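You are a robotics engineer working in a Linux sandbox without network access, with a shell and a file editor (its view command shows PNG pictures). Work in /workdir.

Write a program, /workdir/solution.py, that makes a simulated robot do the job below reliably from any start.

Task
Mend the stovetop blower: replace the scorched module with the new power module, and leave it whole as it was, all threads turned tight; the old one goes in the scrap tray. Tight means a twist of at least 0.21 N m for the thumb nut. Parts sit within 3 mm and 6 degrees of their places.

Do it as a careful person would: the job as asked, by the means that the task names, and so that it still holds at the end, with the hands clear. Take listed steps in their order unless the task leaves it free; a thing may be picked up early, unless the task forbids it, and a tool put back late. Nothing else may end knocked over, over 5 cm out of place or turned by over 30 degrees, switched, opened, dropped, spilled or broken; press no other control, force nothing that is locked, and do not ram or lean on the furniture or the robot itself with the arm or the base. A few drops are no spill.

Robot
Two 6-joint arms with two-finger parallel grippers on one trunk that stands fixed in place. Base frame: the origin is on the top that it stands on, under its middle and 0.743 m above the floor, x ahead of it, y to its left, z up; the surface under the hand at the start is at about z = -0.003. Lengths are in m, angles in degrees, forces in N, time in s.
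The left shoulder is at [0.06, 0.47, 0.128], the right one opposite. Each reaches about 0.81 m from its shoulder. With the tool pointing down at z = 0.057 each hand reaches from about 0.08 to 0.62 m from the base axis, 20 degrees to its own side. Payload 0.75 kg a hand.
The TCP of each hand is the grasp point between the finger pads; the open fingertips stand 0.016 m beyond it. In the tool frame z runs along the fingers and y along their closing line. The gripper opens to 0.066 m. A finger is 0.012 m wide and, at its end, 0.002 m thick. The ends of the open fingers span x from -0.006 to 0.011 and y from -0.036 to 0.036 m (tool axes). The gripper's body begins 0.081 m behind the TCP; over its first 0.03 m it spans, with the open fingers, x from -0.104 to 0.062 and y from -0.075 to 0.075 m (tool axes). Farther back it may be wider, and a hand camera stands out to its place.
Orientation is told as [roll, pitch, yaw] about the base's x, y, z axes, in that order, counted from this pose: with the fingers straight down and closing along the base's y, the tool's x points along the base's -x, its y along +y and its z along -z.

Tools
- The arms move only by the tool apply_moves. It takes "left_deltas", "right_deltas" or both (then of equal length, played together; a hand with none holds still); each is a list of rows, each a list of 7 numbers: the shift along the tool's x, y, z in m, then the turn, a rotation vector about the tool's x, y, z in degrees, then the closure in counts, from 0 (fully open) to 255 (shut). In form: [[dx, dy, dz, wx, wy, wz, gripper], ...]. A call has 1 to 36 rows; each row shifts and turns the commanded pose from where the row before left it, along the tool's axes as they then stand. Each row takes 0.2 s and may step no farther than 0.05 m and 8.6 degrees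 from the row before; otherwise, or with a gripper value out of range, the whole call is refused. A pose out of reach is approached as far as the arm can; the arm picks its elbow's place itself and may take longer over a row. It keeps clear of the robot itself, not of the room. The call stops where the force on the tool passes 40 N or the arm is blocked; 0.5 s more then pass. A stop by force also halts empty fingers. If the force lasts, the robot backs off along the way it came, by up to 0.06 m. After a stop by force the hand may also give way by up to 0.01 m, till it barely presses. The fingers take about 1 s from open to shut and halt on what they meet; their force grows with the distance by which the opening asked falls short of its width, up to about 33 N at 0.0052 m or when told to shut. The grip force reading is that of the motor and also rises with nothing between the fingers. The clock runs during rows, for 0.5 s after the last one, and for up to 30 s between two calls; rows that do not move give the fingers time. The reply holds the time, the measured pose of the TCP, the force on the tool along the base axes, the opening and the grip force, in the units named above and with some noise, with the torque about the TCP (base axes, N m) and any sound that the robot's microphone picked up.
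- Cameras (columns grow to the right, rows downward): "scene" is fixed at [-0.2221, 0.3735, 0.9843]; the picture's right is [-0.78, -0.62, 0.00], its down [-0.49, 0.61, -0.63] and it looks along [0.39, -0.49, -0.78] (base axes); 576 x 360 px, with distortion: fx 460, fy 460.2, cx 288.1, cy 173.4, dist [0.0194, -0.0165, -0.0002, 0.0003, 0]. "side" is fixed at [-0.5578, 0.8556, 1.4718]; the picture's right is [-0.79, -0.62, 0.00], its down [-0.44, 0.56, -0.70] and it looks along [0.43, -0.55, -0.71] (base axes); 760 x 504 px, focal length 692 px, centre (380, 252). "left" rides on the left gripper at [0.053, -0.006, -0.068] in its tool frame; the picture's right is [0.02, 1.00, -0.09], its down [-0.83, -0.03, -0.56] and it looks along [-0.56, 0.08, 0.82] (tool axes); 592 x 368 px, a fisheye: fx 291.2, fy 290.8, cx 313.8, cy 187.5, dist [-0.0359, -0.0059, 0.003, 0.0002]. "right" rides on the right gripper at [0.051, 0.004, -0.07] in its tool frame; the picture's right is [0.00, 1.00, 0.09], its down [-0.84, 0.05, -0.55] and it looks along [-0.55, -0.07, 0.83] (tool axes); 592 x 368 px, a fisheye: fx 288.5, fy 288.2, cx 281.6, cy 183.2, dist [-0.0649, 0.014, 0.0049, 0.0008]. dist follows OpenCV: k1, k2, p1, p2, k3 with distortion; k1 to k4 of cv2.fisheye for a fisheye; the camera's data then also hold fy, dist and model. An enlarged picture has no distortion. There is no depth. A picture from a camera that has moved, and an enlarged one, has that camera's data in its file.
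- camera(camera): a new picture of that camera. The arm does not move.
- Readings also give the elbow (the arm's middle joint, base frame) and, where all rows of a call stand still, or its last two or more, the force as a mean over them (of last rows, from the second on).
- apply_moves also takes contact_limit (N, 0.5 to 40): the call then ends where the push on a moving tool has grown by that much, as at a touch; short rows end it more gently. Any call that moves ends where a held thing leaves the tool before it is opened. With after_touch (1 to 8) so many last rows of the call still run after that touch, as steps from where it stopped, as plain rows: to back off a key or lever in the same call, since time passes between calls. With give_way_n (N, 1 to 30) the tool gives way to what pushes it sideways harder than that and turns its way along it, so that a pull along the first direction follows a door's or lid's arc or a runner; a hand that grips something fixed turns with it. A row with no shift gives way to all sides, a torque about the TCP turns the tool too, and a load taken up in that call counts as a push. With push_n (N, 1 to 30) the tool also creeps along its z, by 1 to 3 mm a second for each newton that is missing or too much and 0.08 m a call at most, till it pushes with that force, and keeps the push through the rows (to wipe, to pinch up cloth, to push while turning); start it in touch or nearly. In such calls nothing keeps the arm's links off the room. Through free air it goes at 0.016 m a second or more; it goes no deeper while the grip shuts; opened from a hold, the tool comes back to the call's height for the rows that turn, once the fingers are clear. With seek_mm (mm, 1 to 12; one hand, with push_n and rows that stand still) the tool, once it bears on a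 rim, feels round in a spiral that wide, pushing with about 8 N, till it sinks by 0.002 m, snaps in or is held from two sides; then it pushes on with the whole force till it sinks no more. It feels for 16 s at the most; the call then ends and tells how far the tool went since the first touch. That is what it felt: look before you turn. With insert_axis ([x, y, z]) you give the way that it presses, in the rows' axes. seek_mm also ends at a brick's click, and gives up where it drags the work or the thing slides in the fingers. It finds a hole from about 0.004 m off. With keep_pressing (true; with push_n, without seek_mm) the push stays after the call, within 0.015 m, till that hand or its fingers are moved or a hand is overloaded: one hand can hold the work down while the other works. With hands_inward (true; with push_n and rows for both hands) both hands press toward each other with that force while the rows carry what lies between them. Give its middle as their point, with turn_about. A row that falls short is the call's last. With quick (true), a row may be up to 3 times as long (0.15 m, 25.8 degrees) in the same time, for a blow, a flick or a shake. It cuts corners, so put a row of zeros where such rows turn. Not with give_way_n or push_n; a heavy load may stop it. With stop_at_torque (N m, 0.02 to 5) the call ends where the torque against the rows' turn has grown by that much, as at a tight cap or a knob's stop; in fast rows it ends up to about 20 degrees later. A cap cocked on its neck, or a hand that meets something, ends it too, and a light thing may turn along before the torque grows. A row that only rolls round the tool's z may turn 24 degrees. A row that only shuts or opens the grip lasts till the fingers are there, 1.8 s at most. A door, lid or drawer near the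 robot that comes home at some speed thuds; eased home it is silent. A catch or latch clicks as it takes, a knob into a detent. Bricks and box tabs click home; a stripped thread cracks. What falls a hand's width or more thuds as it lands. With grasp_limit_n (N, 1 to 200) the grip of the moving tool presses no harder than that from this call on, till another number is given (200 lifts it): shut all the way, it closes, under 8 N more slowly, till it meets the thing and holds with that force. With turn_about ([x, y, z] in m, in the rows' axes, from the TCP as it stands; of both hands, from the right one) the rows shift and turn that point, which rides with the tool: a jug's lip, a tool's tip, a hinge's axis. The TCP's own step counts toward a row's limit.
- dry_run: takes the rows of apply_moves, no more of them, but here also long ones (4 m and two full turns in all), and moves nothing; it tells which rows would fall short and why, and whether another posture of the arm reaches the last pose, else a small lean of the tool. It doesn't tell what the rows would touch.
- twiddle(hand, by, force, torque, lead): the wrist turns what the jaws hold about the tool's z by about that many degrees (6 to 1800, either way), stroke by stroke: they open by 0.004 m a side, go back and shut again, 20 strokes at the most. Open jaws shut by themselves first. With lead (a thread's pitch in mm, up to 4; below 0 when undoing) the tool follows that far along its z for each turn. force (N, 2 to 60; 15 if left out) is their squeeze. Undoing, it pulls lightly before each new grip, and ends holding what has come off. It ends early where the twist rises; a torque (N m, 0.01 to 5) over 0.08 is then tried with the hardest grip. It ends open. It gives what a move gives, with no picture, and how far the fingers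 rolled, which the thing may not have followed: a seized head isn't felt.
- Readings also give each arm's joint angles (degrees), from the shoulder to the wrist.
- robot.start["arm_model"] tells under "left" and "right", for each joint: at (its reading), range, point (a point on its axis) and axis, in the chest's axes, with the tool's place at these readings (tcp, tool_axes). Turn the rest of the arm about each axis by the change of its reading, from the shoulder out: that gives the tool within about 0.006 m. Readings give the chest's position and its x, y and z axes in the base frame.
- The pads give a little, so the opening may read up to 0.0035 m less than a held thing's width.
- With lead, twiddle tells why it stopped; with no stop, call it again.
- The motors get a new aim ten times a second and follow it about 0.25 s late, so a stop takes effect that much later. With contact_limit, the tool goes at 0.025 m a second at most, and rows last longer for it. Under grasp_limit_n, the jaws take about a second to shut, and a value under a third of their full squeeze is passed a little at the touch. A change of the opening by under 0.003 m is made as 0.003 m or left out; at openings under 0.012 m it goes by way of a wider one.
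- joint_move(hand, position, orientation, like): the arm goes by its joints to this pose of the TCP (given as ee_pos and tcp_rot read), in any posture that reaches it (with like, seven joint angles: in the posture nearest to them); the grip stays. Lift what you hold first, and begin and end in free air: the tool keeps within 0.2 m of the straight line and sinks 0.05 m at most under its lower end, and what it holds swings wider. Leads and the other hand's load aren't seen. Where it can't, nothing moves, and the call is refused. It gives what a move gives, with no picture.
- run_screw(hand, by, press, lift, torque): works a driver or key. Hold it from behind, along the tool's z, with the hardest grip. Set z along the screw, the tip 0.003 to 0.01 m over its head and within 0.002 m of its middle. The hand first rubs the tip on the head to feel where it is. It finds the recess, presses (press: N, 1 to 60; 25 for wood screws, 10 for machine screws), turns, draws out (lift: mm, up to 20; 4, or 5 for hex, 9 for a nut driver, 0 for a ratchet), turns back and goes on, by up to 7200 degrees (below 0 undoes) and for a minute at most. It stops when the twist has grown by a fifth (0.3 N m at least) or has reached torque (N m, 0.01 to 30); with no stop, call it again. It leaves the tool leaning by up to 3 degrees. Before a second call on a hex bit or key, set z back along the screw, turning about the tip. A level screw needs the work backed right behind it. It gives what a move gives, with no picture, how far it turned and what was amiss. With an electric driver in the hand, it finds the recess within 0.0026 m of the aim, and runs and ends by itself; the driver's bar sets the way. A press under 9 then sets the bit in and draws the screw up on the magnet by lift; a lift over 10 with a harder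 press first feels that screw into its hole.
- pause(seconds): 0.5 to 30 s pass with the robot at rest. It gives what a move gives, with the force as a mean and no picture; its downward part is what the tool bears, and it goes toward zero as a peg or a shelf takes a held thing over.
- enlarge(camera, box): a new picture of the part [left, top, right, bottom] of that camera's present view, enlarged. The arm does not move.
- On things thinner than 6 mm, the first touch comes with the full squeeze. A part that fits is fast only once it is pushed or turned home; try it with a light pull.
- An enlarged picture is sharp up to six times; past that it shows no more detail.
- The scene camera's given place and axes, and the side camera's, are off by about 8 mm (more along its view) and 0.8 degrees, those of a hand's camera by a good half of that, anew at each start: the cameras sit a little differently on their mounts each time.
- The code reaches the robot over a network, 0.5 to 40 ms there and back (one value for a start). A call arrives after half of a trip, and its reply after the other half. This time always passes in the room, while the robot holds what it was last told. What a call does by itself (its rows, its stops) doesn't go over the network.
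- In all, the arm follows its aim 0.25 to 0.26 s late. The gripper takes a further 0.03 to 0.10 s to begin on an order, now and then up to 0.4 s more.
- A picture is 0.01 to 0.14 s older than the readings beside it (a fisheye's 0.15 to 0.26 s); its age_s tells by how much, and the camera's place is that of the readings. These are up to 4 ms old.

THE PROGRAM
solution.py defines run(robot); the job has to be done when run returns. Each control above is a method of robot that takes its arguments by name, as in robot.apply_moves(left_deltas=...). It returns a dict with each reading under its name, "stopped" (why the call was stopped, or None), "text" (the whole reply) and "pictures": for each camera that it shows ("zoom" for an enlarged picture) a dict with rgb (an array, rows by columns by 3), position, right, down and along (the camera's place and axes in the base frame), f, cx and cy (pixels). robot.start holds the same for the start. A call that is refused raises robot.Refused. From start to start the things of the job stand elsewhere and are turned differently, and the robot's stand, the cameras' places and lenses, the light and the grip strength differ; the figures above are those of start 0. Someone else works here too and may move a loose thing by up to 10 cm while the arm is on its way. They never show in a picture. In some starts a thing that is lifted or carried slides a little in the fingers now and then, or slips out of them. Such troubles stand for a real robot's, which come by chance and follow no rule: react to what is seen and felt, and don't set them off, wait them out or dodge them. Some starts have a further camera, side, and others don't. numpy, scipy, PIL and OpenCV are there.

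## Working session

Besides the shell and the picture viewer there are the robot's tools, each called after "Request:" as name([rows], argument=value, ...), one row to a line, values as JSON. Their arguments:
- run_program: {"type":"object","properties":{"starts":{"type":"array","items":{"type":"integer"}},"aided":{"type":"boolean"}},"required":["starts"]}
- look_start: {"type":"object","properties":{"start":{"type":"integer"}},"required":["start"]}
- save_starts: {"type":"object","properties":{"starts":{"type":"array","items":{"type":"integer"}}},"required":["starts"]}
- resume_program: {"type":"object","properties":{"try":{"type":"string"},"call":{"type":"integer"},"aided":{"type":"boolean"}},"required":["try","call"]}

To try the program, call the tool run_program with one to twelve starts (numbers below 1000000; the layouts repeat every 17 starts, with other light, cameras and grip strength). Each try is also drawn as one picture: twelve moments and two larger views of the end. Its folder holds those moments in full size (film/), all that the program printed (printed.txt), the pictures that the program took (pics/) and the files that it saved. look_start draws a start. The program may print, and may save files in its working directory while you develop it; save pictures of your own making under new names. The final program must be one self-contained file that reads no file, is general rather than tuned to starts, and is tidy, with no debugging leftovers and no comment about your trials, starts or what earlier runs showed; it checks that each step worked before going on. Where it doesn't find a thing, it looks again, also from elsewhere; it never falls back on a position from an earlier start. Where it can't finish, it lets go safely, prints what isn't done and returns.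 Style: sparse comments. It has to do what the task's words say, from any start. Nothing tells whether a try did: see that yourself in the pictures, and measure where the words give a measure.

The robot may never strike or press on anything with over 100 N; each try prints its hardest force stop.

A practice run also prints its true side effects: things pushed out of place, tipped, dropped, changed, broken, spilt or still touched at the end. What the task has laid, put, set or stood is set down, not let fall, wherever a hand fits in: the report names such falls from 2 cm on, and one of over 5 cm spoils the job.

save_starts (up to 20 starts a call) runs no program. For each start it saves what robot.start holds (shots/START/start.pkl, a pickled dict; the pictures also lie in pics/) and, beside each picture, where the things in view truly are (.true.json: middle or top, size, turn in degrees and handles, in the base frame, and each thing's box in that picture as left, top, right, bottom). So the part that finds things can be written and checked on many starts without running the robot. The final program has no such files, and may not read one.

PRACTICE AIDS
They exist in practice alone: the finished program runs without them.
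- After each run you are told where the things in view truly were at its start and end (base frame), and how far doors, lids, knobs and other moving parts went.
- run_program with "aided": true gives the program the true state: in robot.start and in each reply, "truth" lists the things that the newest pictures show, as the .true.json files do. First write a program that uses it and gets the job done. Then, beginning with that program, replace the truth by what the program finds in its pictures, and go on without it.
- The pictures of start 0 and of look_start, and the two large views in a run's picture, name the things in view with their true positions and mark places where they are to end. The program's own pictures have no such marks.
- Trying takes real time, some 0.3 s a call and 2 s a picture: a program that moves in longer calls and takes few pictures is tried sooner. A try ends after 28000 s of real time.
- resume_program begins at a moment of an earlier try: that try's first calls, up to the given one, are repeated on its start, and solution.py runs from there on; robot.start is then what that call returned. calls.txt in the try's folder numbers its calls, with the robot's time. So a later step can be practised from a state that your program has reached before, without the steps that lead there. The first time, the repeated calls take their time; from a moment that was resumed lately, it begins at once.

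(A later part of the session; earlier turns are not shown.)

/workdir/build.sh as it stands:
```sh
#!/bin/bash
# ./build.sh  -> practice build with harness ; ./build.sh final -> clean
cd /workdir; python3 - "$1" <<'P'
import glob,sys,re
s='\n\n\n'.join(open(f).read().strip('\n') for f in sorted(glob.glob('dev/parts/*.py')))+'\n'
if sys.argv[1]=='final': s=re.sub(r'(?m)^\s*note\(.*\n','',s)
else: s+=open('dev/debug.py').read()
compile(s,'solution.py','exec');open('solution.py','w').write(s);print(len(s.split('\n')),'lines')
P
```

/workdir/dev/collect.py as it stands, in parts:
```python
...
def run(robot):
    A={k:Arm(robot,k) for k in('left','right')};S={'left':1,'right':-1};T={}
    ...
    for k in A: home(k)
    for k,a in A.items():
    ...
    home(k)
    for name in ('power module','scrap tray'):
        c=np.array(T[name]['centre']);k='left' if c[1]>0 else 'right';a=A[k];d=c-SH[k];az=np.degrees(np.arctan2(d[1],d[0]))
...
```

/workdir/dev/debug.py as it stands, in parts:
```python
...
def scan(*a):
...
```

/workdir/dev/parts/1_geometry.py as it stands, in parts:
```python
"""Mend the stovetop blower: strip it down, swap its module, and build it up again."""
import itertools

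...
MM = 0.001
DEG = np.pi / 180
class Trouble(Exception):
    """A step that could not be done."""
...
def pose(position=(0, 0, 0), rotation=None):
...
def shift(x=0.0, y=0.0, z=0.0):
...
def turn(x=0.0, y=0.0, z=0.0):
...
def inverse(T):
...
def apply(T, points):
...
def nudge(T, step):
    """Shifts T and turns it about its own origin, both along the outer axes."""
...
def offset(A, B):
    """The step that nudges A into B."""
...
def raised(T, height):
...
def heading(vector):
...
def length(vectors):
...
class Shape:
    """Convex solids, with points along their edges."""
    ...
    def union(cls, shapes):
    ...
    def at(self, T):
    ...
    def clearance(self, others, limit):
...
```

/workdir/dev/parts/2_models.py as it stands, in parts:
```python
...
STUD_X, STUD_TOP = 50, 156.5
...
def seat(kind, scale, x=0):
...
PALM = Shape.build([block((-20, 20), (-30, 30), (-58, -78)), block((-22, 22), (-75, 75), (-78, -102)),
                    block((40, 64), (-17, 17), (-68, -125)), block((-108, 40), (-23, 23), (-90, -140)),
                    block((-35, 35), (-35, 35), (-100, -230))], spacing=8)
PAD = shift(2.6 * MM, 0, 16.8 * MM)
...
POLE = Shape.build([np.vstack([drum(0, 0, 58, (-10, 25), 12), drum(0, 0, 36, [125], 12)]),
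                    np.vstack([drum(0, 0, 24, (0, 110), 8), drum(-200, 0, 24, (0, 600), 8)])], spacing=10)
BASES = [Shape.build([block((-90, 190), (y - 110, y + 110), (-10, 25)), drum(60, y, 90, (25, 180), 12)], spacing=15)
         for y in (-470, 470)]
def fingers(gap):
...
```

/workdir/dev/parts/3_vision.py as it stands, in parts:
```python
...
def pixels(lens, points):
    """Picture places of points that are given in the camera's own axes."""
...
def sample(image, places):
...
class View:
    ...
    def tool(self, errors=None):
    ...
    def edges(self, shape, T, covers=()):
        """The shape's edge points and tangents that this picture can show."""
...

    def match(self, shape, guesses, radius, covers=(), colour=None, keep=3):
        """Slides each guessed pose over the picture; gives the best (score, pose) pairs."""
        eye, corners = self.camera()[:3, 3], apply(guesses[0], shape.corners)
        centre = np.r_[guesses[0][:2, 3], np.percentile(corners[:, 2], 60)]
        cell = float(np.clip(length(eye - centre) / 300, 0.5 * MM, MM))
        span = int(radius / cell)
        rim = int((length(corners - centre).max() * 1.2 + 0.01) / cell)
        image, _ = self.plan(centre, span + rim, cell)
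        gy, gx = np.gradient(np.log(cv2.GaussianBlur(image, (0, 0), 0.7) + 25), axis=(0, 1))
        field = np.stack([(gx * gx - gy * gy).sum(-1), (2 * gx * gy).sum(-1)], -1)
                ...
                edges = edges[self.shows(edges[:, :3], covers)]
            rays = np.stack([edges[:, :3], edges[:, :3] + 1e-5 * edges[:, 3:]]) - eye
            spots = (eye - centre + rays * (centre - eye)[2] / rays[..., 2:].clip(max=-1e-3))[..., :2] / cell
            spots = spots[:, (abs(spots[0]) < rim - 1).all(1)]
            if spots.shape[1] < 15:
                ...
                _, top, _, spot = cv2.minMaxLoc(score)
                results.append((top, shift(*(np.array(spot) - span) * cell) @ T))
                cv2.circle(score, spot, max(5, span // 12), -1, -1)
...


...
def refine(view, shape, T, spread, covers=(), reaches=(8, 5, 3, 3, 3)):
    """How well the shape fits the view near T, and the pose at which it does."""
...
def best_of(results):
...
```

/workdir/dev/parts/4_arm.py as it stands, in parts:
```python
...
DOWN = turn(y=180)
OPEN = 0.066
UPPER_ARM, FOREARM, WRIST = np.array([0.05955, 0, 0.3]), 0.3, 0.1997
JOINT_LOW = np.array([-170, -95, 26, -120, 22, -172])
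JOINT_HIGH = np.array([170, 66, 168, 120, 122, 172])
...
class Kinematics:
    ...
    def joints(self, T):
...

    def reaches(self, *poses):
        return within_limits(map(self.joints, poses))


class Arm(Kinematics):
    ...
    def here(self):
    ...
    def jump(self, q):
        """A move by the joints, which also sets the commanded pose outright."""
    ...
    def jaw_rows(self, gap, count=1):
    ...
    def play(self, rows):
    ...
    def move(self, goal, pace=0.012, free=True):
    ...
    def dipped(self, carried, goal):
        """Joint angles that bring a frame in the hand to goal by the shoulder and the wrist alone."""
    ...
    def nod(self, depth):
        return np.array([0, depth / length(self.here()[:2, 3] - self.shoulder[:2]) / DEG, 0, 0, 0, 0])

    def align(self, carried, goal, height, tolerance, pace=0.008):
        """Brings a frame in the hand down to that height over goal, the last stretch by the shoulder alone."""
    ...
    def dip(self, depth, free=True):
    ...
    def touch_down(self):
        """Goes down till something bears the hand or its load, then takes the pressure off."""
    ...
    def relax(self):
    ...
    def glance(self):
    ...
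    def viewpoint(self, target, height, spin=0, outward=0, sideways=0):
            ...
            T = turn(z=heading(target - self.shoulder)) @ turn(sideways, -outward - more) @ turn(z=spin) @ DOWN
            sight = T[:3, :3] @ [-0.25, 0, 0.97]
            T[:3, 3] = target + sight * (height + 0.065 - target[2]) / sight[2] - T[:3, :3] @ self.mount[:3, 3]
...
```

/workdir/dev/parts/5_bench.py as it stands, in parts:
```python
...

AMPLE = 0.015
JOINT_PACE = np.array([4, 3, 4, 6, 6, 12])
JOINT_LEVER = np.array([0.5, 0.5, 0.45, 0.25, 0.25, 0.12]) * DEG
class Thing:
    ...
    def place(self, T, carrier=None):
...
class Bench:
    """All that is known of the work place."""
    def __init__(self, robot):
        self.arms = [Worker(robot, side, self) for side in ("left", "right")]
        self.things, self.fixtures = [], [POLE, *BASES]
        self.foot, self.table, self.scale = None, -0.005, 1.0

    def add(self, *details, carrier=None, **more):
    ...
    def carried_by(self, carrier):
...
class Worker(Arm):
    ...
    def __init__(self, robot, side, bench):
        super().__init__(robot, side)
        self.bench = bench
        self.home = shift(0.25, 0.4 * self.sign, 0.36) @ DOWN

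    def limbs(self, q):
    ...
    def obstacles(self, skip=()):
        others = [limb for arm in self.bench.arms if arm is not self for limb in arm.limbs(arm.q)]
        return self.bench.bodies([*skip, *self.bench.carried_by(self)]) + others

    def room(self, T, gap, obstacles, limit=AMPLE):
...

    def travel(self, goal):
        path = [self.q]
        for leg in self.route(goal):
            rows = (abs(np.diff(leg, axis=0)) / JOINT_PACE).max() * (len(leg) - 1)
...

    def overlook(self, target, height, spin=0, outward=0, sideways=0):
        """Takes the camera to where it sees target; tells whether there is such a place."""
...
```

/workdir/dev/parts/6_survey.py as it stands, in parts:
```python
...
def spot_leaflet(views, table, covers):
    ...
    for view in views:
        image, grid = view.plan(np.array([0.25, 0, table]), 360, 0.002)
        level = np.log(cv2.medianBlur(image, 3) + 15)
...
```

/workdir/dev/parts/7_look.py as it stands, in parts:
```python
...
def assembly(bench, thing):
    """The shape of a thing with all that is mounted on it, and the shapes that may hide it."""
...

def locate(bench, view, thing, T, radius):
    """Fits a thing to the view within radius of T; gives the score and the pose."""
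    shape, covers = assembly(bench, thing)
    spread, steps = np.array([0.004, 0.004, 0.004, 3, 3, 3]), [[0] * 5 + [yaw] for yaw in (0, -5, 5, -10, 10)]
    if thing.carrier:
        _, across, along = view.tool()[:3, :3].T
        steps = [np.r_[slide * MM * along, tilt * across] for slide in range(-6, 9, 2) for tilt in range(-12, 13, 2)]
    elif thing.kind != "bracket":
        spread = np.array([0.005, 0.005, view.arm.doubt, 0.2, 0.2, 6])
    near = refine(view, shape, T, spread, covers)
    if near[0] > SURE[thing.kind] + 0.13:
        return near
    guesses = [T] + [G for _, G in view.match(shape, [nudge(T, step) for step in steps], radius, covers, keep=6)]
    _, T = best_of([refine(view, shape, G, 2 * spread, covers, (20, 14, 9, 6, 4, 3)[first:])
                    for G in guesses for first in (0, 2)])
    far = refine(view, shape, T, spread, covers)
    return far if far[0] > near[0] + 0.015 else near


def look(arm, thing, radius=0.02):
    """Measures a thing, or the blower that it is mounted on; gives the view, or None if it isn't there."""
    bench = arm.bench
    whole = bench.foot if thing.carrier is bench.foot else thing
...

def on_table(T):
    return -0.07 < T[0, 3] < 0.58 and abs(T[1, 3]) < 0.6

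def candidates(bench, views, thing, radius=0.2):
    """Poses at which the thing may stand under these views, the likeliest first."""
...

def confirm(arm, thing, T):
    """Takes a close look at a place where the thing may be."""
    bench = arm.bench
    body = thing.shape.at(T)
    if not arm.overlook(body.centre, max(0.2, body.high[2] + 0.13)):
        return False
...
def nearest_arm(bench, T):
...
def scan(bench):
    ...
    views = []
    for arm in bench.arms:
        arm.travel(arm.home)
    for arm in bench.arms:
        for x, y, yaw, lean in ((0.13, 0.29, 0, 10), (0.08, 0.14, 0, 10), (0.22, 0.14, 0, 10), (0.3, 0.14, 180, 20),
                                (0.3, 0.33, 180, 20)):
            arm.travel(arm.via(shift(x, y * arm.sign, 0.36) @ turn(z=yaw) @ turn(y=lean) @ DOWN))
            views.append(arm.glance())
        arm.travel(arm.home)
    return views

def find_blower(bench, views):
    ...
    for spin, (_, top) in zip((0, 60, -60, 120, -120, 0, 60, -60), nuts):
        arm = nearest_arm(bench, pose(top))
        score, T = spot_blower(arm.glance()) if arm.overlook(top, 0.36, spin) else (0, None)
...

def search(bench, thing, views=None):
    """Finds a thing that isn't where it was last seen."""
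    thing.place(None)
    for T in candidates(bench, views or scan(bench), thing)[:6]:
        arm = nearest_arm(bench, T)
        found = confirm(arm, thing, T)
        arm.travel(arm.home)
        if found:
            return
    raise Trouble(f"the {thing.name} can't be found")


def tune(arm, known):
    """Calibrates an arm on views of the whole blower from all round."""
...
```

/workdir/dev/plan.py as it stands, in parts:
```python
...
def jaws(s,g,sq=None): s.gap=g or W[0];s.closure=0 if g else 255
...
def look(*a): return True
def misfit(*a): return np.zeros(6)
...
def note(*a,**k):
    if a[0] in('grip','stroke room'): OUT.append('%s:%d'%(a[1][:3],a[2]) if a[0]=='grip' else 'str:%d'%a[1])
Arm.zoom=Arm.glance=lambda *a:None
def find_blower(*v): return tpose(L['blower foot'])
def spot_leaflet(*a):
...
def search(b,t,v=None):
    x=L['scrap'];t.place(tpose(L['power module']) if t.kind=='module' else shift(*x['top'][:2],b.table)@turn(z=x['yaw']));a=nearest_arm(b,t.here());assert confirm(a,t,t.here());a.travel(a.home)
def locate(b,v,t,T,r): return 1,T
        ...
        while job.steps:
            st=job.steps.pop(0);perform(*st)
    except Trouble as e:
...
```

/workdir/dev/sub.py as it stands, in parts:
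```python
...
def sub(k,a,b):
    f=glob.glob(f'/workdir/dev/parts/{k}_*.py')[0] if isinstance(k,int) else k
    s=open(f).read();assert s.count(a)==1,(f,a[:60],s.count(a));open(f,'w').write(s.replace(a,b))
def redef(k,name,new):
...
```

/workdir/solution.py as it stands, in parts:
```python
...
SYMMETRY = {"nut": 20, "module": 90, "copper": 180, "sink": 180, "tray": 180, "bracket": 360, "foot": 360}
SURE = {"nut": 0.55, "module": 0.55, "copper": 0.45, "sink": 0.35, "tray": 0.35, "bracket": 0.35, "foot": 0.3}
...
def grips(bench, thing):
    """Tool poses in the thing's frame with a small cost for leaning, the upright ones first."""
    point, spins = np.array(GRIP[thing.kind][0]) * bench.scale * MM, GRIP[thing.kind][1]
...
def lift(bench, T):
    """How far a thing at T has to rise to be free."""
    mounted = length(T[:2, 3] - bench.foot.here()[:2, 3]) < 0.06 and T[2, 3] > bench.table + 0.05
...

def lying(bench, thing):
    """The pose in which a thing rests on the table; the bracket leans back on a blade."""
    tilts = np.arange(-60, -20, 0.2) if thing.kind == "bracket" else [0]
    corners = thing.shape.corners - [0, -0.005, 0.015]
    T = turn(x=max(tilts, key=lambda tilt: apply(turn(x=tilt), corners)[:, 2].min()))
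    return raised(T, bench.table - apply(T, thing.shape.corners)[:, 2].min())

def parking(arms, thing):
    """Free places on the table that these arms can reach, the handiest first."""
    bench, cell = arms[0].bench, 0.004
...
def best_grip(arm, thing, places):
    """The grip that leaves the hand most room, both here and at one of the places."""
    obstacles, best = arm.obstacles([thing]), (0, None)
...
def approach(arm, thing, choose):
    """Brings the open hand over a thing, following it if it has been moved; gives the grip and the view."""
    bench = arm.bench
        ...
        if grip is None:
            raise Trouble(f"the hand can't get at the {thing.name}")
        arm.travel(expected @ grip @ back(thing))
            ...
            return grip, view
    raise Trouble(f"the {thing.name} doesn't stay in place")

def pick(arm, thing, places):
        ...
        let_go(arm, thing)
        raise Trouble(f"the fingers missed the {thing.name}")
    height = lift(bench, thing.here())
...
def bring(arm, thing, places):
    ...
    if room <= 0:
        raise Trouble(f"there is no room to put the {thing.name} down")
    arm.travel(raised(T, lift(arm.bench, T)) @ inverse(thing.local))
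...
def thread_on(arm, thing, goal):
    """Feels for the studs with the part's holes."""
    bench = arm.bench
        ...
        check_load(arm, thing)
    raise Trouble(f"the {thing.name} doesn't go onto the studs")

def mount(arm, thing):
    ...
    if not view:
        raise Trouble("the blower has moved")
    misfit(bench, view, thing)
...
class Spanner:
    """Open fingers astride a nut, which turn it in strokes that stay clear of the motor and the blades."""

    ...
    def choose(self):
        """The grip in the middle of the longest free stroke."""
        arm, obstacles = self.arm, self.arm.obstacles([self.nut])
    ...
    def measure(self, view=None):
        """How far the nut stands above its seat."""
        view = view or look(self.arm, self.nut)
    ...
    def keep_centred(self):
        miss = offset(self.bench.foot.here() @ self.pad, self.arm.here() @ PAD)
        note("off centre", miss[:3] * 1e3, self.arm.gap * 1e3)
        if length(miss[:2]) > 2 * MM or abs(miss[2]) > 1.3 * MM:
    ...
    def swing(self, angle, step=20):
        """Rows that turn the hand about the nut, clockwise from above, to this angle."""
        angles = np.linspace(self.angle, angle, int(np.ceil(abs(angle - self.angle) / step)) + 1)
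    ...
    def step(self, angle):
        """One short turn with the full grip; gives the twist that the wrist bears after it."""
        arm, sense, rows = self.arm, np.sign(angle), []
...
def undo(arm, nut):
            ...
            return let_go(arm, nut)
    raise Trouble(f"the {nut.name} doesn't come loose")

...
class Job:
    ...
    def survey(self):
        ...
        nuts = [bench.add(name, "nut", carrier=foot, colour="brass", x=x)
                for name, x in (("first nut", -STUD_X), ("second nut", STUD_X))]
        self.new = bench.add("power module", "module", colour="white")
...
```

```bash
cd /workdir && cat > /tmp/e.py <<'E'
import sys;sys.path.insert(0,'/workdir/dev')
from sub import *
redef(3,'plan','''
    def plan(self, plane, half, cell):
        """The picture laid out on a frame's x-y plane, and that plane's points."""
        steps = np.arange(-half, half + 1) * cell
        grid = apply(plane, np.stack([*np.meshgrid(steps, steps), np.zeros((len(steps),) * 2)], -1))
        camera = self.camera()
        blur = 0.4 * cell * self.lens["f"] / length((camera - plane)[:3, 3])
        image = cv2.GaussianBlur(self.image, (0, 0), blur) if blur > 0.6 else self.image
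        return sample(image, pixels(self.lens, apply(inverse(camera), grid))), grid
''')
sub(3,'''    def match(self, shape, guesses, radius, covers=(), colour=None, keep=3):
        """Slides each guessed pose over the picture; gives the best (score, pose) pairs."""
        eye, corners = self.camera()[:3, 3], apply(guesses[0], shape.corners)
        centre = np.r_[guesses[0][:2, 3], np.percentile(corners[:, 2], 60)]
        cell = float(np.clip(length(eye - centre) / 300, 0.5 * MM, MM))
        span = int(radius / cell)
        rim = int((length(corners - centre).max() * 1.2 + 0.01) / cell)
        image, _ = self.plan(centre, span + rim, cell)
''','''    def match(self, shape, guesses, radius, covers=(), colour=None, keep=3, axes=None):
        """Slides each guessed pose over the picture, along x and y of the axes; gives the best (score, pose) pairs."""
        plane = pose(guesses[0][:3, 3], axes)
        plane = plane @ shift(z=np.percentile(apply(inverse(plane) @ guesses[0], shape.corners)[:, 2], 60))
        eye, flat = self.camera()[:3, 3], inverse(plane)
        cell = float(np.clip(length(apply(flat, eye)) / 300, 0.5 * MM, MM))
        span = int(radius / cell)
        rim = int((length(apply(flat @ guesses[0], shape.corners)).max() * 1.2 + 0.01) / cell)
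        image, _ = self.plan(plane, span + rim, cell)
''')
sub(3,'''            rays = np.stack([edges[:, :3], edges[:, :3] + 1e-5 * edges[:, 3:]]) - eye
            spots = (eye - centre + rays * (centre - eye)[2] / rays[..., 2:].clip(max=-1e-3))[..., :2] / cell
''','''            rays = (np.stack([edges[:, :3], edges[:, :3] + 1e-5 * edges[:, 3:]]) - eye) @ plane[:3, :3]
            spots = (apply(flat, eye) - rays * apply(flat, eye)[2] / rays[..., 2:].clip(max=-1e-3))[..., :2] / cell
''')
sub(3,"results.append((top, shift(*(np.array(spot) - span) * cell) @ T))","results.append((top, plane @ shift(*(np.array(spot) - span) * cell) @ flat @ T))")
sub(6,"view.plan(np.array([0.25, 0, table]), 360, 0.002)","view.plan(shift(0.25, 0, table), 360, 0.002)")
redef(7,'locate','''
def locate(bench, view, thing, T, radius):
    """Fits a thing to the view within radius of T; gives the score and the pose."""
    def merit(fit):
        return fit[0] - 0.004 * length(offset(T, fit[1])[3:5])

    shape, covers = assembly(bench, thing)
    spread, steps = np.array([0.004, 0.004, 0.004, 3, 3, 3]), [[0] * 5 + [yaw] for yaw in (0, -5, 5, -10, 10)]
    if thing.carrier:
        _, across, along = view.tool()[:3, :3].T
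        steps = [np.r_[slide * MM * along, tilt * across] for slide in range(-6, 9, 2) for tilt in range(-12, 13, 2)]
    elif thing.kind != "bracket":
        spread = np.array([0.005, 0.005, view.arm.doubt, 0.2, 0.2, 6])
    near = refine(view, shape, T, spread, covers)
    if near[0] > SURE[thing.kind] + 0.16:
        return near
    found = view.match(shape, [nudge(T, step) for step in steps], radius, covers, keep=6, axes=T[:3, :3])
    fits = [refine(view, shape, G, 2 * spread, covers, (20, 14, 9, 6, 4, 3)[first:])
            for _, G in [near, *found] for first in (0, 2)]
    far = refine(view, shape, max(fits, key=merit)[1], spread, covers)
    return far if merit(far) > merit(near) + 0.01 else near
''')
E
python3 /tmp/e.py; cd dev && python3 t.py
```

```text
62:0230_look second nut 0.68 0.67 0.4/0.6 | 0.67 0.2/0.6 | 0.68 0.0/0.3 | 0.68 0.0/0.2 | 0.68 0.0/0.2 0.3s
62:0232_look second nut 0.63 0.62 0.2/0.2 | 0.62 0.1/0.3 | 0.62 0.1/0.4 | 0.62 0.1/0.5 | 0.62 0.1/0.4 0.4s
62:0251_look motor bracket 0.62 0.62 0.0/0.0 | 0.62 0.0/0.0 | 0.62 0.0/0.1 | 0.62 0.0/0.0 | 0.62 0.0/0.0 1.1s
62:0254_look motor bracket 0.59 0.59 0.0/0.0 | 0.59 0.0/0.0 | 0.59 0.0/0.0 | 0.59 0.0/0.0 | 0.59 0.0/0.0 1.3s
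62:0305_look heat sink 0.74 0.74 0.1/0.0 | 0.73 0.1/0.1 | 0.73 0.1/0.1 | 0.74 0.1/0.1 | 0.74 0.1/0.1 1.3s
62:0307_look heat sink 0.75 0.75 0.0/0.0 | 0.75 0.0/0.0 | 0.75 0.0/0.0 | 0.75 0.0/0.0 | 0.75 0.0/0.0 1.4s
62:0325_look copper plate 0.72 0.72 0.7/1.1 | 0.72 0.6/1.0 | 0.72 0.7/1.1 | 0.72 0.6/1.0 | 0.72 0.6/0.7 0.8s
62:0327_look copper plate 0.77 0.77 0.0/0.0 | 0.77 0.0/0.0 | 0.77 0.0/0.0 | 0.77 0.0/0.0 | 0.77 0.0/0.0 1.0s
62:0345_look scorched module 0.75 0.75 0.0/0.0 | 0.75 0.0/0.0 | 0.75 0.0/0.0 | 0.75 0.0/0.0 | 0.75 0.0/0.0 0.6s
62:0347_look scorched module 0.75 0.75 0.1/0.2 | 0.75 0.1/0.1 | 0.75 0.1/0.1 | 0.75 0.1/0.3 | 0.75 0.1/0.2 0.5s
62:0426_look power module 0.71 0.71 0.0/0.1 | 0.71 0.0/0.1 | 0.71 0.0/0.1 | 0.71 0.0/0.1 | 0.71 0.0/0.1 0.6s
62:0428_look power module 0.75 0.70 3.6/20.4 | 0.75 0.0/0.0 | 0.75 0.0/0.0 | 0.75 0.0/0.0 | 0.75 0.0/0.0 0.5s
62:0431_look power module 0.77 0.77 0.0/0.1 | 0.77 0.0/0.0 | 0.77 0.0/0.1 | 0.77 0.0/0.0 | 0.77 0.0/0.0 0.6s
62:0452_look copper plate 0.74 0.74 0.0/0.0 | 0.74 0.0/0.0 | 0.74 0.0/0.0 | 0.74 0.0/0.0 | 0.74 0.0/0.0 0.9s
62:0454_look copper plate 0.75 0.75 0.5/0.7 | 0.76 0.5/1.4 | 0.76 0.5/1.3 | 0.76 0.5/1.4 | 0.76 0.6/1.5 0.6s
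62:0458_look copper plate 0.76 0.77 0.0/0.0 | 0.76 0.0/0.1 | 0.76 0.0/0.1 | 0.76 0.0/0.2 | 0.76 0.0/0.1 0.8s
62:0476_look heat sink 0.72 0.72 0.0/0.0 | 0.72 0.0/0.0 | 0.72 0.0/0.0 | 0.72 0.0/0.0 | 0.72 0.0/0.0 1.4s
62:0478_look heat sink 0.74 0.74 0.0/0.0 | 0.73 0.0/0.1 | 0.74 0.0/0.0 | 0.74 0.0/0.0 | 0.74 0.0/0.0 1.1s
62:0486_look heat sink 0.74 0.75 0.2/0.3 | 0.74 0.0/0.0 | 0.75 0.2/0.3 | 0.74 0.0/0.0 | 0.74 0.0/0.0 1.4s
```

```bash
cd /workdir && cat dev/plan.py dev/planall.sh && cat > /tmp/e.py <<'E'
import sys;sys.path.insert(0,'/workdir/dev')
from sub import *
sub(5,'''        self.things, self.fixtures = [], [POLE, *BASES]
        self.foot, self.table, self.scale = None, -0.005, 1.0
''','''        self.arms[0].partner, self.arms[1].partner = self.arms[::-1]
        self.things, self.fixtures = [], [POLE, *BASES]
        self.main = self.foot = self.tray = None
        self.table, self.scale = -0.005, 1.0

    def arm_for(self, T, reach=REACH):
        """The main arm if T is within its reach, else the nearer one."""
        return min(self.arms, key=lambda arm: 0 if arm is self.main and arm.span(T) < reach else arm.span(T))
''')
sub(5,'AMPLE = 0.015\n','AMPLE, REACH = 0.015, 0.56\n')
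sub(5,'''        self.bench = bench
''','''        self.bench, self.partner, self.away = bench, None, False
''')
sub(5,'''    def travel(self, goal):
        path = [self.q]
''','''    def go_home(self):
        if self.away:
            self.travel(self.home)
            self.away = False

    def travel(self, goal):
        self.partner.go_home()
        self.away, path = True, [self.q]
''')
sub(5,'''        others = [limb for arm in self.bench.arms if arm is not self for limb in arm.limbs(arm.q)]
        return self.bench.bodies([*skip, *self.bench.carried_by(self)]) + others
''','''        waiting = self.partner.limbs(self.partner.joints(self.partner.home))
        return self.bench.bodies([*skip, *self.bench.carried_by(self)]) + waiting
''')
sub(4,'''    def reaches(self, *poses):''','''    def span(self, T):
        return length(T[:2, 3] - self.shoulder[:2])

    def reaches(self, *poses):''')
sub(4,"depth / length(self.here()[:2, 3] - self.shoulder[:2]) / DEG","depth / self.span(self.here()) / DEG")
redef(7,'nearest_arm','')
redef(7,'on_table','''
def lying(bench, thing):
    """The pose in which a thing rests on the table; the bracket leans back on a blade."""
    T = turn(x=-43 if thing.kind == "bracket" else 0)
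    return raised(T, bench.table - apply(T, thing.shape.corners)[:, 2].min())
''')
redef(7,'candidates','''
def candidates(bench, views, thing):
    """Poses at which the thing may lie under these views, the likeliest first."""
    shape, rest, found = assembly(bench, thing)[0], lying(bench, thing), []
    yaws = (0,) if thing.kind == "nut" else range(0, SYMMETRY[thing.kind], 10)
    tiles, radius = ((-0.12, 0, 0.12), 0.065) if shape.high[2] > 0.05 else ((0,), 0.2)
    for view, x, y in itertools.product(views, tiles, tiles):
        eye, sight = view.camera()[:3, 3], view.tool()[:3, :3] @ SIGHT
        centre = (eye + sight * (bench.table - eye[2]) / sight[2])[:2] + [x, y]
        found += view.match(shape, [shift(*centre) @ turn(z=yaw) @ rest for yaw in yaws], radius, colour=thing.colour)
    twins = [other.here() for other in bench.things if other.kind == thing.kind and other is not thing]
    return [T for _, T in sorted(found, key=lambda result: -result[0])
            if -0.07 < T[0, 3] < 0.58 and abs(T[1, 3]) < 0.6 and all(length((T - twin)[:2, 3]) > 0.02 for twin in twins)]
''')
sub(4,"sight = T[:3, :3] @ [-0.25, 0, 0.97]","sight = T[:3, :3] @ SIGHT")
sub(4,"OPEN = 0.066\n","OPEN = 0.066\nSIGHT = np.array([-0.25, 0, 0.97])\n")
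sub(7,'''def confirm(arm, thing, T):
    """Takes a close look at a place where the thing may be."""
    bench = arm.bench
    body = thing.shape.at(T)
''','''def confirm(bench, thing, T):
    """Takes a close look at a place where the thing may be."""
    arm, body = bench.arm_for(T), assembly(bench, thing)[0].at(T)
''')
sub(7,"max(0.2, body.high[2] + 0.13)","np.clip(body.high[2] + 0.13, 0.2, 0.33)")
sub(7,'''    for arm in bench.arms:
        arm.travel(arm.home)
    for arm in bench.arms:
        for x''','''    for arm in bench.arms:
        for x''')
sub(7,'''            views.append(arm.glance())
        arm.travel(arm.home)
''','''            views.append(arm.glance())
        arm.go_home()
''')
sub(7,"arm = nearest_arm(bench, pose(top))","arm = bench.arm_for(pose(top))")
sub(7,'''        arm.travel(arm.home)
        if score > 0.22:''','''        arm.go_home()
        if score > 0.22:''')
redef(7,'search','''
def search(bench, thing, views=None):
    """Finds a thing in these views or round its last place, or else anywhere on the table."""
    if views is None:
        arm = bench.arm_for(thing.here())
        views = [arm.glance()] if arm.overlook(thing.here()[:3, 3], 0.36) else []
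    for again in (False, True):
        if any(confirm(bench, thing, T) for T in candidates(bench, scan(bench) if again else views, thing)[:3 + 3 * again]):
            return
    raise Trouble(f"the {thing.name} can't be found")
''')
sub(7,'''    arm.travel(arm.home)
    return calibrate''','''    arm.go_home()
    return calibrate''')
E
python3 /tmp/e.py
cat > dev/parts/8_work.py <<'E'
# ---------------------------------------------------------------- handling

# where the fingertips go (mm), the hand's turns, the width (mm), the squeeze (N) and the weight (kg)
Grip = namedtuple("Grip", "point spins width squeeze load")
GRIP = {"nut": Grip((0, 0, 3.2), range(0, 360, 30), 25, 15, 0),
        "bracket": Grip((0, -4, 17), (90, 270), 28, 200, 0.15),
        "sink": Grip((0, 0, 19), (0, 180), 50, 200, 0.15),
        "copper": Grip((0, 0, 2), (0, 180), 40, 200, 0.3),
        "module": Grip((0, 0, 3.8), (0, 90, 180, 270), 40, 25, 0)}
SPIRAL = [(0, 0), (0, 0), (1, 0), (-1, 0), (0, 1), (0, -1), (1.3, 1.3), (-1.3, -1.3), (1.3, -1.3), (-1.3, 1.3)]


def width(bench, thing):
    return GRIP[thing.kind].width * bench.scale * MM


def opening(bench, thing):
    return min(OPEN, width(bench, thing) + (0.009 if thing.kind == "nut" and thing.carrier else 0.018))


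def back(thing):
    return shift(z=-0.036 if thing.kind == "nut" else -0.055)


def holds(arm, thing):
    return abs(arm.gap - width(arm.bench, thing)) < 4.5 * MM and arm.closure == 255


def grips(bench, thing):
    """Tool poses in the thing's frame with a small cost for leaning, the upright ones first."""
    point = np.array(GRIP[thing.kind].point) * bench.scale * MM
    for lean, spin in itertools.product((0, 8, -8, 16, -16, 25, -25), GRIP[thing.kind].spins):
        grip = pose(point) @ turn(z=spin) @ DOWN @ turn(y=lean) @ inverse(PAD)
        if PALM.at(grip).clearance([thing.shape], AMPLE) > 2 * MM:
            yield abs(lean) * 0.3 * MM, grip


def seats(bench, thing):
    yaws = range(0, 360, SYMMETRY[thing.kind]) if thing.kind in ("nut", "module") else [0]
    return [bench.foot.here() @ thing.seat @ turn(z=yaw) for yaw in yaws]


def stud_top(bench):
    return bench.foot.here()[2, 3] + STUD_TOP * bench.scale * MM


def lift(bench, T):
    """How far a thing at T has to rise to be free."""
    mounted = length(T[:2, 3] - bench.foot.here()[:2, 3]) < 0.06 and T[2, 3] > bench.table + 0.05
    return stud_top(bench) - T[2, 3] + 0.018 if mounted else 0.04


def parking(arms, thing):
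    """Free places on the table that these arms can reach, the handiest first."""
    bench, cell = arms[0].bench, 0.004
    free = np.ones((400, 400), "u1")
    free[:187] = 0
    kept = [other.body() for other in bench.things if other.kind in ("foot", "tray", "module") and other is not thing]
    for bodies, margin in ((bench.bodies([thing]), 1), (kept, 9)):
        for _, corners in Shape.union(bodies).solids:
            outline = cv2.convexHull((corners[:, 1::-1] / cell + 200).astype("i4"))
            cv2.polylines(cv2.fillConvexPoly(free, outline, 0), [outline], True, 0, margin)
    distance = cv2.distanceTransform(free, cv2.DIST_L2, 5) * cell
    spots = np.mgrid[0:0.47:0.02, -0.36:0.37:0.02].reshape(2, -1).T
    reach = np.array([length(spots - arm.shoulder[:2]) for arm in arms])
    effort = 0.3 * length(spots - bench.foot.here()[:2, 3]) + (abs(reach - 0.33).max(0) - 0.07).clip(0)
    effort += 1.5 * cv2.dilate(distance, np.ones((25, 25)))[tuple((spots / cell + 200).astype(int).T)]
    rest, places = lying(bench, thing), []
    for yaw in range(0, 360, 15 if thing.kind in ("sink", "copper") else 30):
        prints = spots[:, None] + apply(turn(z=yaw) @ rest, thing.shape.edges[::5, :3])[:, :2]
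        space = distance[tuple((prints / cell + 200).astype(int).T)].min(0)
        cost = effort + np.maximum(8 * (0.03 - space), 2 * (space - 0.03))
        usable = (space > 0.014) & (abs(reach - 0.37) < REACH - 0.38).all(0)
        places += [(cost[k], shift(*spots[k]) @ turn(z=yaw) @ rest) for k in np.flatnonzero(usable)]
    return [T for _, T in sorted(places, key=lambda place: place[0])[:1200]]


def room_at(arm, thing, T, grip, obstacles):
    tool = T @ grip
    if not arm.reaches(tool @ back(thing), raised(tool, lift(arm.bench, T))):
        return -1
    room = arm.room(tool, opening(arm.bench, thing), obstacles)
    return room if room <= 0 else arm.room(tool @ back(thing), opening(arm.bench, thing), obstacles, room)


def best_place(arm, thing, grip, places):
    obstacles, best = arm.obstacles([thing]), (-1, None)
    for T in places:
        best = best_of([best, (room_at(arm, thing, T, grip, obstacles), T)])
        if best[0] >= AMPLE - MM:
            break
    return best


def best_grip(arm, thing, places):
    """The grip that leaves the hand most room, both here and at one of the places."""
    obstacles, best = arm.obstacles([thing]), (0, None)
    for cost, grip in grips(arm.bench, thing):
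        room = room_at(arm, thing, thing.here(), grip, obstacles) if AMPLE - cost > best[0] else -1
        if room - cost > best[0]:
            best = best_of([best, (min(room, best_place(arm, thing, grip, places)[0]) - cost, grip)])
    note("grip", thing.name, best[0] * 1e3)
    return best[1]


def approach(arm, thing, choose):
    """Brings the open hand over a thing, following it if it has been moved; gives the grip and the view."""
    bench = arm.bench
    arm.jaws(opening(bench, thing))
    for _ in range(4):
        grip, expected = choose(), thing.here()
        if grip is None:
            raise Trouble(f"the hand can't get at the {thing.name}")
        arm.travel(expected @ grip @ back(thing))
        view = look(arm, thing)
        if not view:
            search(bench, thing.carrier or thing)
        elif length(offset(expected, thing.here()) * [1, 1, 1, MM, MM, MM]) < 0.008:
            return grip, view
    raise Trouble(f"the {thing.name} doesn't stay in place")


def pick(arm, thing, places):
    grip, _ = approach(arm, thing, lambda: best_grip(arm, thing, places))
    arm.align(PAD, thing.here() @ grip @ PAD, 0, MM)
    arm.jaws(0, GRIP[thing.kind].squeeze)
    note("closed", thing.name, (arm.gap - width(arm.bench, thing)) * 1e3, offset(thing.here() @ grip, arm.here()) * [1e3, 1e3, 1e3, 1, 1, 1])
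    take_up(arm, thing)


def take_up(arm, thing):
    if not holds(arm, thing):
        raise Trouble(f"the fingers missed the {thing.name}")
    thing.place(thing.here(), arm)
    arm.load = GRIP[thing.kind].load
    arm.move(raised(arm.here(), lift(arm.bench, thing.here())), 0.004, free=False)
    check_load(arm, thing)


def check_load(arm, thing):
    """Makes sure that the thing is still held, and measures how it sits in the fingers."""
    if not holds(arm, thing):
        raise Trouble(f"the {thing.name} has slipped out")
    look(arm, thing, 0.012)


def let_go(arm, thing):
    arm.jaws(opening(arm.bench, thing))
    arm.load = 0
    arm.move(arm.here() @ back(thing), 0.008)


def lower(arm, thing, T):
    arm.move(raised(T, 4 * MM) @ inverse(thing.local), 0.004, free=False)
    arm.touch_down()


def bring(arm, thing, places):
    """Holds a thing over one of the places, which it gives."""
    room, T = best_place(arm, thing, inverse(thing.local), places)
    if room <= 0:
        raise Trouble(f"there is no room to put the {thing.name} down")
    arm.travel(raised(T, lift(arm.bench, T)) @ inverse(thing.local))
    check_load(arm, thing)
    return T


def set_down(arm, thing, places):
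    if thing.carrier is not arm:
        pick(arm, thing, places)
    lower(arm, thing, bring(arm, thing, places))
    thing.place(thing.here())
    let_go(arm, thing)
    if not look(arm, thing):
        search(arm.bench, thing)


def fetch(arm, thing, places):
    """Has the other hand pass on a thing that this one can't get at."""
    if thing.carrier is not arm:
        if thing.carrier is arm.partner or arm.span(thing.here()) > REACH or best_grip(arm, thing, places) is None:
            set_down(arm.partner, thing, parking(arm.bench.arms, thing))


def sight_blower(arm, thing):
    """Measures the blower past the held part, for which the long parts have to step aside."""
    foot, start = arm.bench.foot, arm.here()
    if thing.kind in ("copper", "sink"):
        sides = [pose(y * foot.here()[:3, 1]) @ start for y in (-0.06, 0.06)]
        arm.travel(max(sides, key=lambda T: arm.room(T, arm.gap, arm.obstacles()) - 0.01 * arm.span(T)))
    if not look(arm, foot):
        search(arm.bench, foot)
        raise Trouble("the blower has moved")
    if thing.kind in ("copper", "sink"):
        bring(arm, thing, seats(arm.bench, thing))


def thread_on(arm, thing, goal):
    """Feels for the studs with the part's holes."""
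    bench = arm.bench
    holes = np.array([[-1, 0, 0], [1, 0, 0]]) * STUD_X * bench.scale * MM * (thing.kind != "nut")
    for x, y in SPIRAL:
        mouth = shift(1.2 * MM * x, 1.2 * MM * y, stud_top(bench) - goal[2, 3]) @ goal
        arm.align(thing.local, mouth, 3 * MM, 0.5 * MM, 0.004)
        arm.dip(thing.here()[2, 3] - mouth[2, 3] + 5 * MM, free=False)
        check_load(arm, thing)
        depth = stud_top(bench) - apply(thing.here(), holes)[:, 2]
        note("entry", x, y, depth * 1e3, offset(goal, thing.here()) * [1e3, 1e3, 1e3, 1, 1, 1])
        if depth.min() > 2.2 * MM:
            return
        arm.move(raised(arm.here(), depth.max() + 0.012), 0.004, free=False)
        check_load(arm, thing)
    raise Trouble(f"the {thing.name} doesn't go onto the studs")


def mount(arm, thing):
    bench = arm.bench
    if thing.carrier is not arm:
        pick(arm, thing, seats(bench, thing))
    goal = inverse(bench.foot.here()) @ bring(arm, thing, seats(bench, thing))
    sight_blower(arm, thing)
    goal = bench.foot.here() @ goal
    if thing.kind == "module":
        arm.move(raised(goal, 0.016) @ inverse(thing.local), 0.006)
        check_load(arm, thing)
        arm.align(thing.local, raised(goal, 2 * MM), 3 * MM, 0.35 * MM, 0.004)
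    else:
        thread_on(arm, thing, goal)
    if thing.kind in ("module", "nut"):
        arm.touch_down()
    else:
        lower(arm, thing, goal)
    note("mounted", thing.name, offset(goal, thing.here()) * [1e3, 1e3, 1e3, 1, 1, 1])
    rise = thing.here()[2, 3] - goal[2, 3] if thing.kind == "nut" else 0
    thing.carrier, thing.local = bench.foot, raised(thing.seat, rise)
    let_go(arm, thing)
    view = look(arm, thing)
    if not view:
        raise Trouble("the blower has moved")
    misfit(bench, view, thing)


# ---------------------------------------------------------------- the thumb nuts

PITCH = MM


class Spanner:
    """Open fingers astride a nut, which turn it in strokes that stay clear of the motor and the blades."""

    def __init__(self, arm, nut):
        self.arm, self.nut, self.bench = arm, nut, arm.bench
        self.wide = opening(self.bench, nut)
        nut.local = raised(nut.seat, nut.local[2, 3] - nut.seat[2, 3])
        grip, view = approach(arm, nut, self.choose)
        self.pad = nut.local @ grip @ PAD
        self.rise = self.measure(view)
        arm.move(self.bench.foot.here() @ self.pad @ inverse(PAD) @ shift(z=-0.025))
        self.centre()

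    def choose(self):
        """The grip in the middle of the longest free stroke."""
        arm, obstacles = self.arm, self.arm.obstacles([self.nut])
        tips = raised(self.bench.foot.here() @ self.nut.seat, 6 * MM)
        tools = [tips @ turn(z=yaw) @ DOWN @ inverse(PAD) for yaw in range(0, 360, 5)]
        room = np.array([arm.room(T, self.wide, obstacles) for T in tools])
        for self.half in range(40, 10, -5):
            swept = np.array([np.roll(room, k) for k in range(-self.half // 5, self.half // 5 + 1)]).T
            merit, T = best_of([(rooms.min() + 0.02 * rooms.mean(), T) for rooms, T in zip(swept, tools)
                                if arm.reaches(T @ back(self.nut)) and abs(arm.joints(T)[5]) < JOINT_HIGH[5] - self.half])
            if merit > 7.5 * MM:
                note("stroke room", self.half * 2, heading((inverse(self.bench.foot.here()) @ T)[:2, 0]), arm.joints(T))
                return inverse(self.nut.here()) @ T
        return None

    def centre(self, height=0):
        self.axis, self.angle = raised(self.bench.foot.here() @ self.pad, height), 0
        self.arm.align(PAD, self.axis, 0, 0.7 * MM, 0.004)
        self.arm.relax()

    def measure(self, view=None):
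        """How far the nut stands above its seat."""
        view = view or look(self.arm, self.nut)
        if not view:
            raise Trouble("the blower has moved")
        self.rise = misfit(self.bench, view, self.nut)[2]
        self.nut.local = raised(self.nut.seat, self.rise)
        return self.rise

    def keep_centred(self):
        miss = offset(self.bench.foot.here() @ self.pad, self.arm.here() @ PAD)
        note("off centre", miss[:3] * 1e3, self.arm.gap * 1e3)
        if length(miss[:2]) > 2 * MM or abs(miss[2]) > 1.6 * MM:
            self.centre()

    def station(self, angle):
        q = self.arm.dipped(PAD, self.axis @ turn(z=angle))
        return np.r_[self.arm.q[:3], q[3:]]

    def swing(self, angle, step=20):
        """Rows that turn the hand about the nut, clockwise from above, to this angle."""
        angles = np.linspace(self.angle, angle, int(np.ceil(abs(angle - self.angle) / step)) + 1)
        stations, self.angle = [self.station(a) for a in angles], angle
        return self.arm.rows(stations[1:], stations[0]) + self.arm.rest(1)

    def spin(self, angle, firm=False):
        """Turns the nut by about that angle in whole strokes; gives how far it rose."""
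        arm, rows, end, before = self.arm, [], np.sign(angle) * self.half, self.rise
        self.keep_centred()
        for _ in range(max(1, int(angle / (2 * end)))):
            rows += self.swing(-end) + arm.jaw_rows(0, 1 + firm)
            rows += self.swing(end, 6 if firm else 20) + arm.jaw_rows(self.wide)
        arm.squeeze = 200 if firm else 15
        arm.play(rows)
        return self.measure() - before

    def comes_off(self):
        """Tries the nut with a light pull, and keeps hold of it if it is free."""
        arm, rise = self.arm, self.rise
        self.centre(rise - 3.5 * MM)
        arm.jaws(0, GRIP["nut"].squeeze)
        start = arm.here()
        arm.dip(-5 * MM, free=False)
        pulled = (arm.here() - start)[2, 3]
        self.nut.local = raised(self.nut.seat, rise + pulled / 2)
        if self.measure() > rise + max(0.6 * pulled, 1.5 * MM):
            return True
        arm.dip(pulled, free=False)
        arm.jaws(self.wide)
        self.measure()
        return False

    def step(self, angle):
        """One short turn with the full grip; gives the twist that the wrist bears after it."""
        arm, sense, rows = self.arm, np.sign(angle), []
        if abs(self.angle + angle) > self.half or arm.closure < 255:
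            rows = arm.jaw_rows(self.wide) + self.swing(-sense * self.half) + arm.jaw_rows(0, 2)
        arm.squeeze = 200
        arm.play(rows + self.swing(self.angle + angle, 6))
        note("step", self.angle, (arm.aim - arm.q)[5], arm.twist * 10, arm.gap * 1e3, (arm.here() @ PAD - self.axis)[:3, 3] * 1e3)
        return sense * (0.225 * (arm.aim - arm.q)[5] + arm.twist) / 2


def undo(arm, nut):
    spanner, rising = Spanner(arm, nut), False
    for _ in range(40):
        if rising:
            rising = spanner.spin(-250) > 0.25 * PITCH
        elif spanner.rise > 4 * MM and spanner.comes_off():
            return take_up(arm, nut)
        else:
            spanner.spin(-100, firm=True)
            rising = True
    raise Trouble(f"the {nut.name} doesn't come loose")


def do_up(arm, nut):
    spanner = Spanner(arm, nut)
    for _ in range(25):
        if spanner.rise < 1.5 * MM:
            break
        spanner.spin(min(400, (spanner.rise - 1.2 * MM) / PITCH * 360))
    spanner.keep_centred()
    twist = 0
    for _ in range(80):
        twist = spanner.step(13 if twist < 0.2 else 4)
        if twist > 0.42:
            break
    arm.relax()
    arm.jaws(spanner.wide)
    spanner.measure()
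    let_go(arm, nut)
E
cat > dev/parts/9_job.py <<'E'
# ---------------------------------------------------------------- the job

def fitter(bench, thing):
    return bench.arm_for(bench.foot.here() @ thing.seat, 0.52) if thing.kind == "nut" else bench.main


def lay_ready(bench, thing):
    fetch(fitter(bench, thing), thing, seats(bench, thing))


def take_off(bench, thing):
    arm = thing.carrier if thing.carrier in bench.arms else fitter(bench, thing)
    if thing.kind == "nut" and thing.carrier is bench.foot:
        undo(arm, thing)
    if thing.kind == "copper" and thing.carrier:
        sink = next(other for other in bench.things if other.kind == "sink")
        set_down(arm, thing, [sink.here() @ shift(z=sink.shape.high[2]) @ turn(z=yaw) for yaw in (0, 180)])
    elif thing.carrier:
        set_down(arm, thing, parking([arm], thing))


def scrap(bench, thing):
    tray = bench.tray
    if not confirm(bench, tray, tray.here()):
        search(bench, tray)
    arm = bench.arm_for(tray.here())
    places = [raised(tray.here(), 4 * MM) @ turn(z=yaw) for yaw in range(0, 360, 90)]
    fetch(arm, thing, places)
    set_down(arm, thing, places)


def put_on(bench, thing):
    lay_ready(bench, thing)
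    mount(fitter(bench, thing), thing)


def tighten(bench, nut):
    do_up(fitter(bench, nut), nut)


def finish(bench, foot):
    for arm in bench.arms:
        arm.go_home()


class Job:
    def __init__(self, robot):
        self.bench = Bench(robot)
        self.steps = [(self.survey, None)]

    def survey(self, bench, _):
        for arm in bench.arms:
            arm.jump(arm.joints(arm.home))
        views = scan(bench)
        T = find_blower(bench, views)
        bench.foot = bench.add("blower", "foot")
        bench.foot.place(T)
        bench.add("bracket", "bracket", carrier=bench.foot)
        bench.fixtures.append(spot_leaflet(views, bench.table, bench.bodies()))
        note("leaflet", bench.fixtures[-1].corners[:, :2].mean(0) * 1e3)
        bench.main = bench.arm_for(shift(y=-0.02) @ T)
        T, bench.scale = tune(bench.main, False)
        note("tuned", T[:3, 3] * 1e3, heading(T[:2, 0]), bench.scale * 100)
        bench.things, bench.table = [], T[2, 3]
        bench.foot = foot = bench.add("blower", "foot")
        foot.place(T)
        old = bench.add("scorched module", "module", carrier=foot, colour="dark")
        stack = [bench.add(name, kind, carrier=foot)
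                 for name, kind in (("copper plate", "copper"), ("heat sink", "sink"), ("motor bracket", "bracket"))]
        nuts = [bench.add(name, "nut", carrier=foot, colour="brass", x=x)
                for name, x in (("first nut", -STUD_X), ("second nut", STUD_X))]
        new = bench.add("power module", "module", colour="white")
        bench.tray = bench.add("scrap tray", "tray", colour="red")
        with contextlib.suppress(Trouble):
            tune(bench.main.partner, True)
        for thing in (new, bench.tray):
            search(bench, thing, views)
        self.steps += [(lay_ready, new)] + [(take_off, part) for part in nuts + stack[::-1]] + [(scrap, old)]
        self.steps += [(put_on, part) for part in (new, *stack)]
        self.steps += [(action, nut) for nut in nuts[::-1] for action in (put_on, tighten)] + [(finish, foot)]

    def perform(self, action, thing):
        action(self.bench, thing)


def run(robot):
    job = Job(robot)
    while job.steps:
        job.perform(*job.steps.pop(0))
E
sed -i 's/^import itertools/import contextlib\nimport itertools\nfrom collections import namedtuple/' dev/parts/1_geometry.py; sed -i 's/            perform(\*st)/            JOB.perform(*st)/' dev/debug.py; sed -i "s#s/-0\\\\.0/0/g; #s/-0\\\\.0\\\\b/0/g; #" lg; cat lg | tail -1; ./build.sh
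```

```text
exec(open('off.py').read())
from lay import LAY
import traceback
class Fake:
    def __init__(s,k): s.start=pickle.load(open(f'/workdir/shots/{k}/start.pkl','rb'))
def follow(s,path,free=True):
    bad=[q for q in path if ((q<JOINT_LOW-3)|(q>JOINT_HIGH+3)).any()]
    if bad: print('   LIMIT',bad[0].round())
    s.q=s.aim=path[-1]
Arm.follow=follow;Arm.jump=lambda s,q:follow(s,[q])
def jaws(s,g,sq=None): s.gap=g or W[0];s.closure=0 if g else 255
Arm.jaws=jaws;W=[0];Arm.trim=Arm.touch_down=Arm.relax=lambda *a:None
_pick=pick
def pick(a,t,p): W[0]=width(a.bench,t);_pick(a,t,p);L=inverse(t.local);OUT.append('lean%d'%round(np.arccos(min(1,-L[2,2]))/DEG))
def look(*a): return True
def misfit(*a): return np.zeros(6)
def thread_on(*a): pass
def undo(a,n): Spanner(a,n);let_go(a,n)
do_up=undo
def note(*a,**k):
    if a[0] in('grip','stroke room'): OUT.append('%s:%d'%(a[1][:3],a[2]) if a[0]=='grip' else 'str:%d'%a[1])
Arm.zoom=Arm.glance=lambda *a:None
def find_blower(*v): return tpose(L['blower foot'])
def spot_leaflet(*a):
    t=L['leaflet'];wedge = np.vstack([block((-20, 230), (-250, 250), (0, 10)), block((160, 230), (-250, 250), [290])])
    return Shape.build([wedge], spacing=10).at(tpose(t)@turn(z=90)@shift(-.1))
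def calibrate(a,v,T,s,k): a.doubt=2*MM;OUT.append(f'{a.side}{len(v)}');return T,L['blower foot']['size'][0]/.124
def search(b,t,v=None):
    x=L['scrap'];t.place(tpose(L['power module']) if t.kind=='module' else shift(*x['top'][:2],b.table)@turn(z=x['yaw']));a=nearest_arm(b,t.here());assert confirm(a,t,t.here());a.travel(a.home)
def locate(b,v,t,T,r): return 1,T
ims=[]
def draw():
    im=np.full((280,440,3),255,'u1')
    for b in job.bench.bodies():
        for _,c in b.solids: cv2.polylines(im,[cv2.convexHull((np.c_[220-c[:,1]*400,240-c[:,0]*400]).astype('i4'))],True,(0,0,0))
    cv2.putText(im,str(k),(400,20),0,.7,(255,0,0));return im
for k in map(int,sys.argv[1:]):
    L=LAY[k];OUT=[];t=time.time();job=Job(Fake(k));im=None
    try:
        while job.steps:
            st=job.steps.pop(0);perform(*st)
    except Trouble as e:
        tb=e.__traceback__
        while tb.tb_next: tb=tb.tb_next
        F=tb.tb_frame.f_locals;ims.append(draw())
        if 'ends' in F:
            a=F['self']
            for q in F['ends']: print('  ',a.side,q.round(),(a.tool(q)[:3,3]*1e3).round(),[round(1e3*F['clearance'](x)) for x in a.line(a.tool(q),a.via(a.tool(q),.3),.02)],a.joints(a.via(a.tool(q),.3)).round())
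        OUT.append('FAIL '+st[0].__name__+' '+str(e)+' '+str([f.name for f in traceback.extract_tb(e.__traceback__)][2:]))
    print(k,int(time.time()-t),' '.join(OUT).replace(' lean0',''),flush=True)
if ims: tile(ims,3,'/workdir/pics/m%s.png'%sys.argv[1])
export OMP_NUM_THREADS=1 OPENBLAS_NUM_THREADS=1; cd /workdir/dev; python3 plan.py 0 1 2 3 4 5 6 7 > /tmp/a.txt 2>&1 & python3 plan.py 8 9 10 11 12 13 14 15 16 >/tmp/b.txt 2>&1; wait; cat /tmp/a.txt /tmp/b.txt
d=$(ls -d /workdir/runs/$1 | tail -1); awk -v a=${2:-0} -v b=${3:-99999} '$1+0>=a && $1+0<=b && $1 ~ /^[0-9]+$/' $d/log.txt | sed 's/-0\.0\b/0/g; s/\b0\.0\b/0/g; s/\b0\././g' | (if [ -z "$M" ]; then grep -v "  moved"; else cat; fi) | cut -c1-170
1555 lines
```

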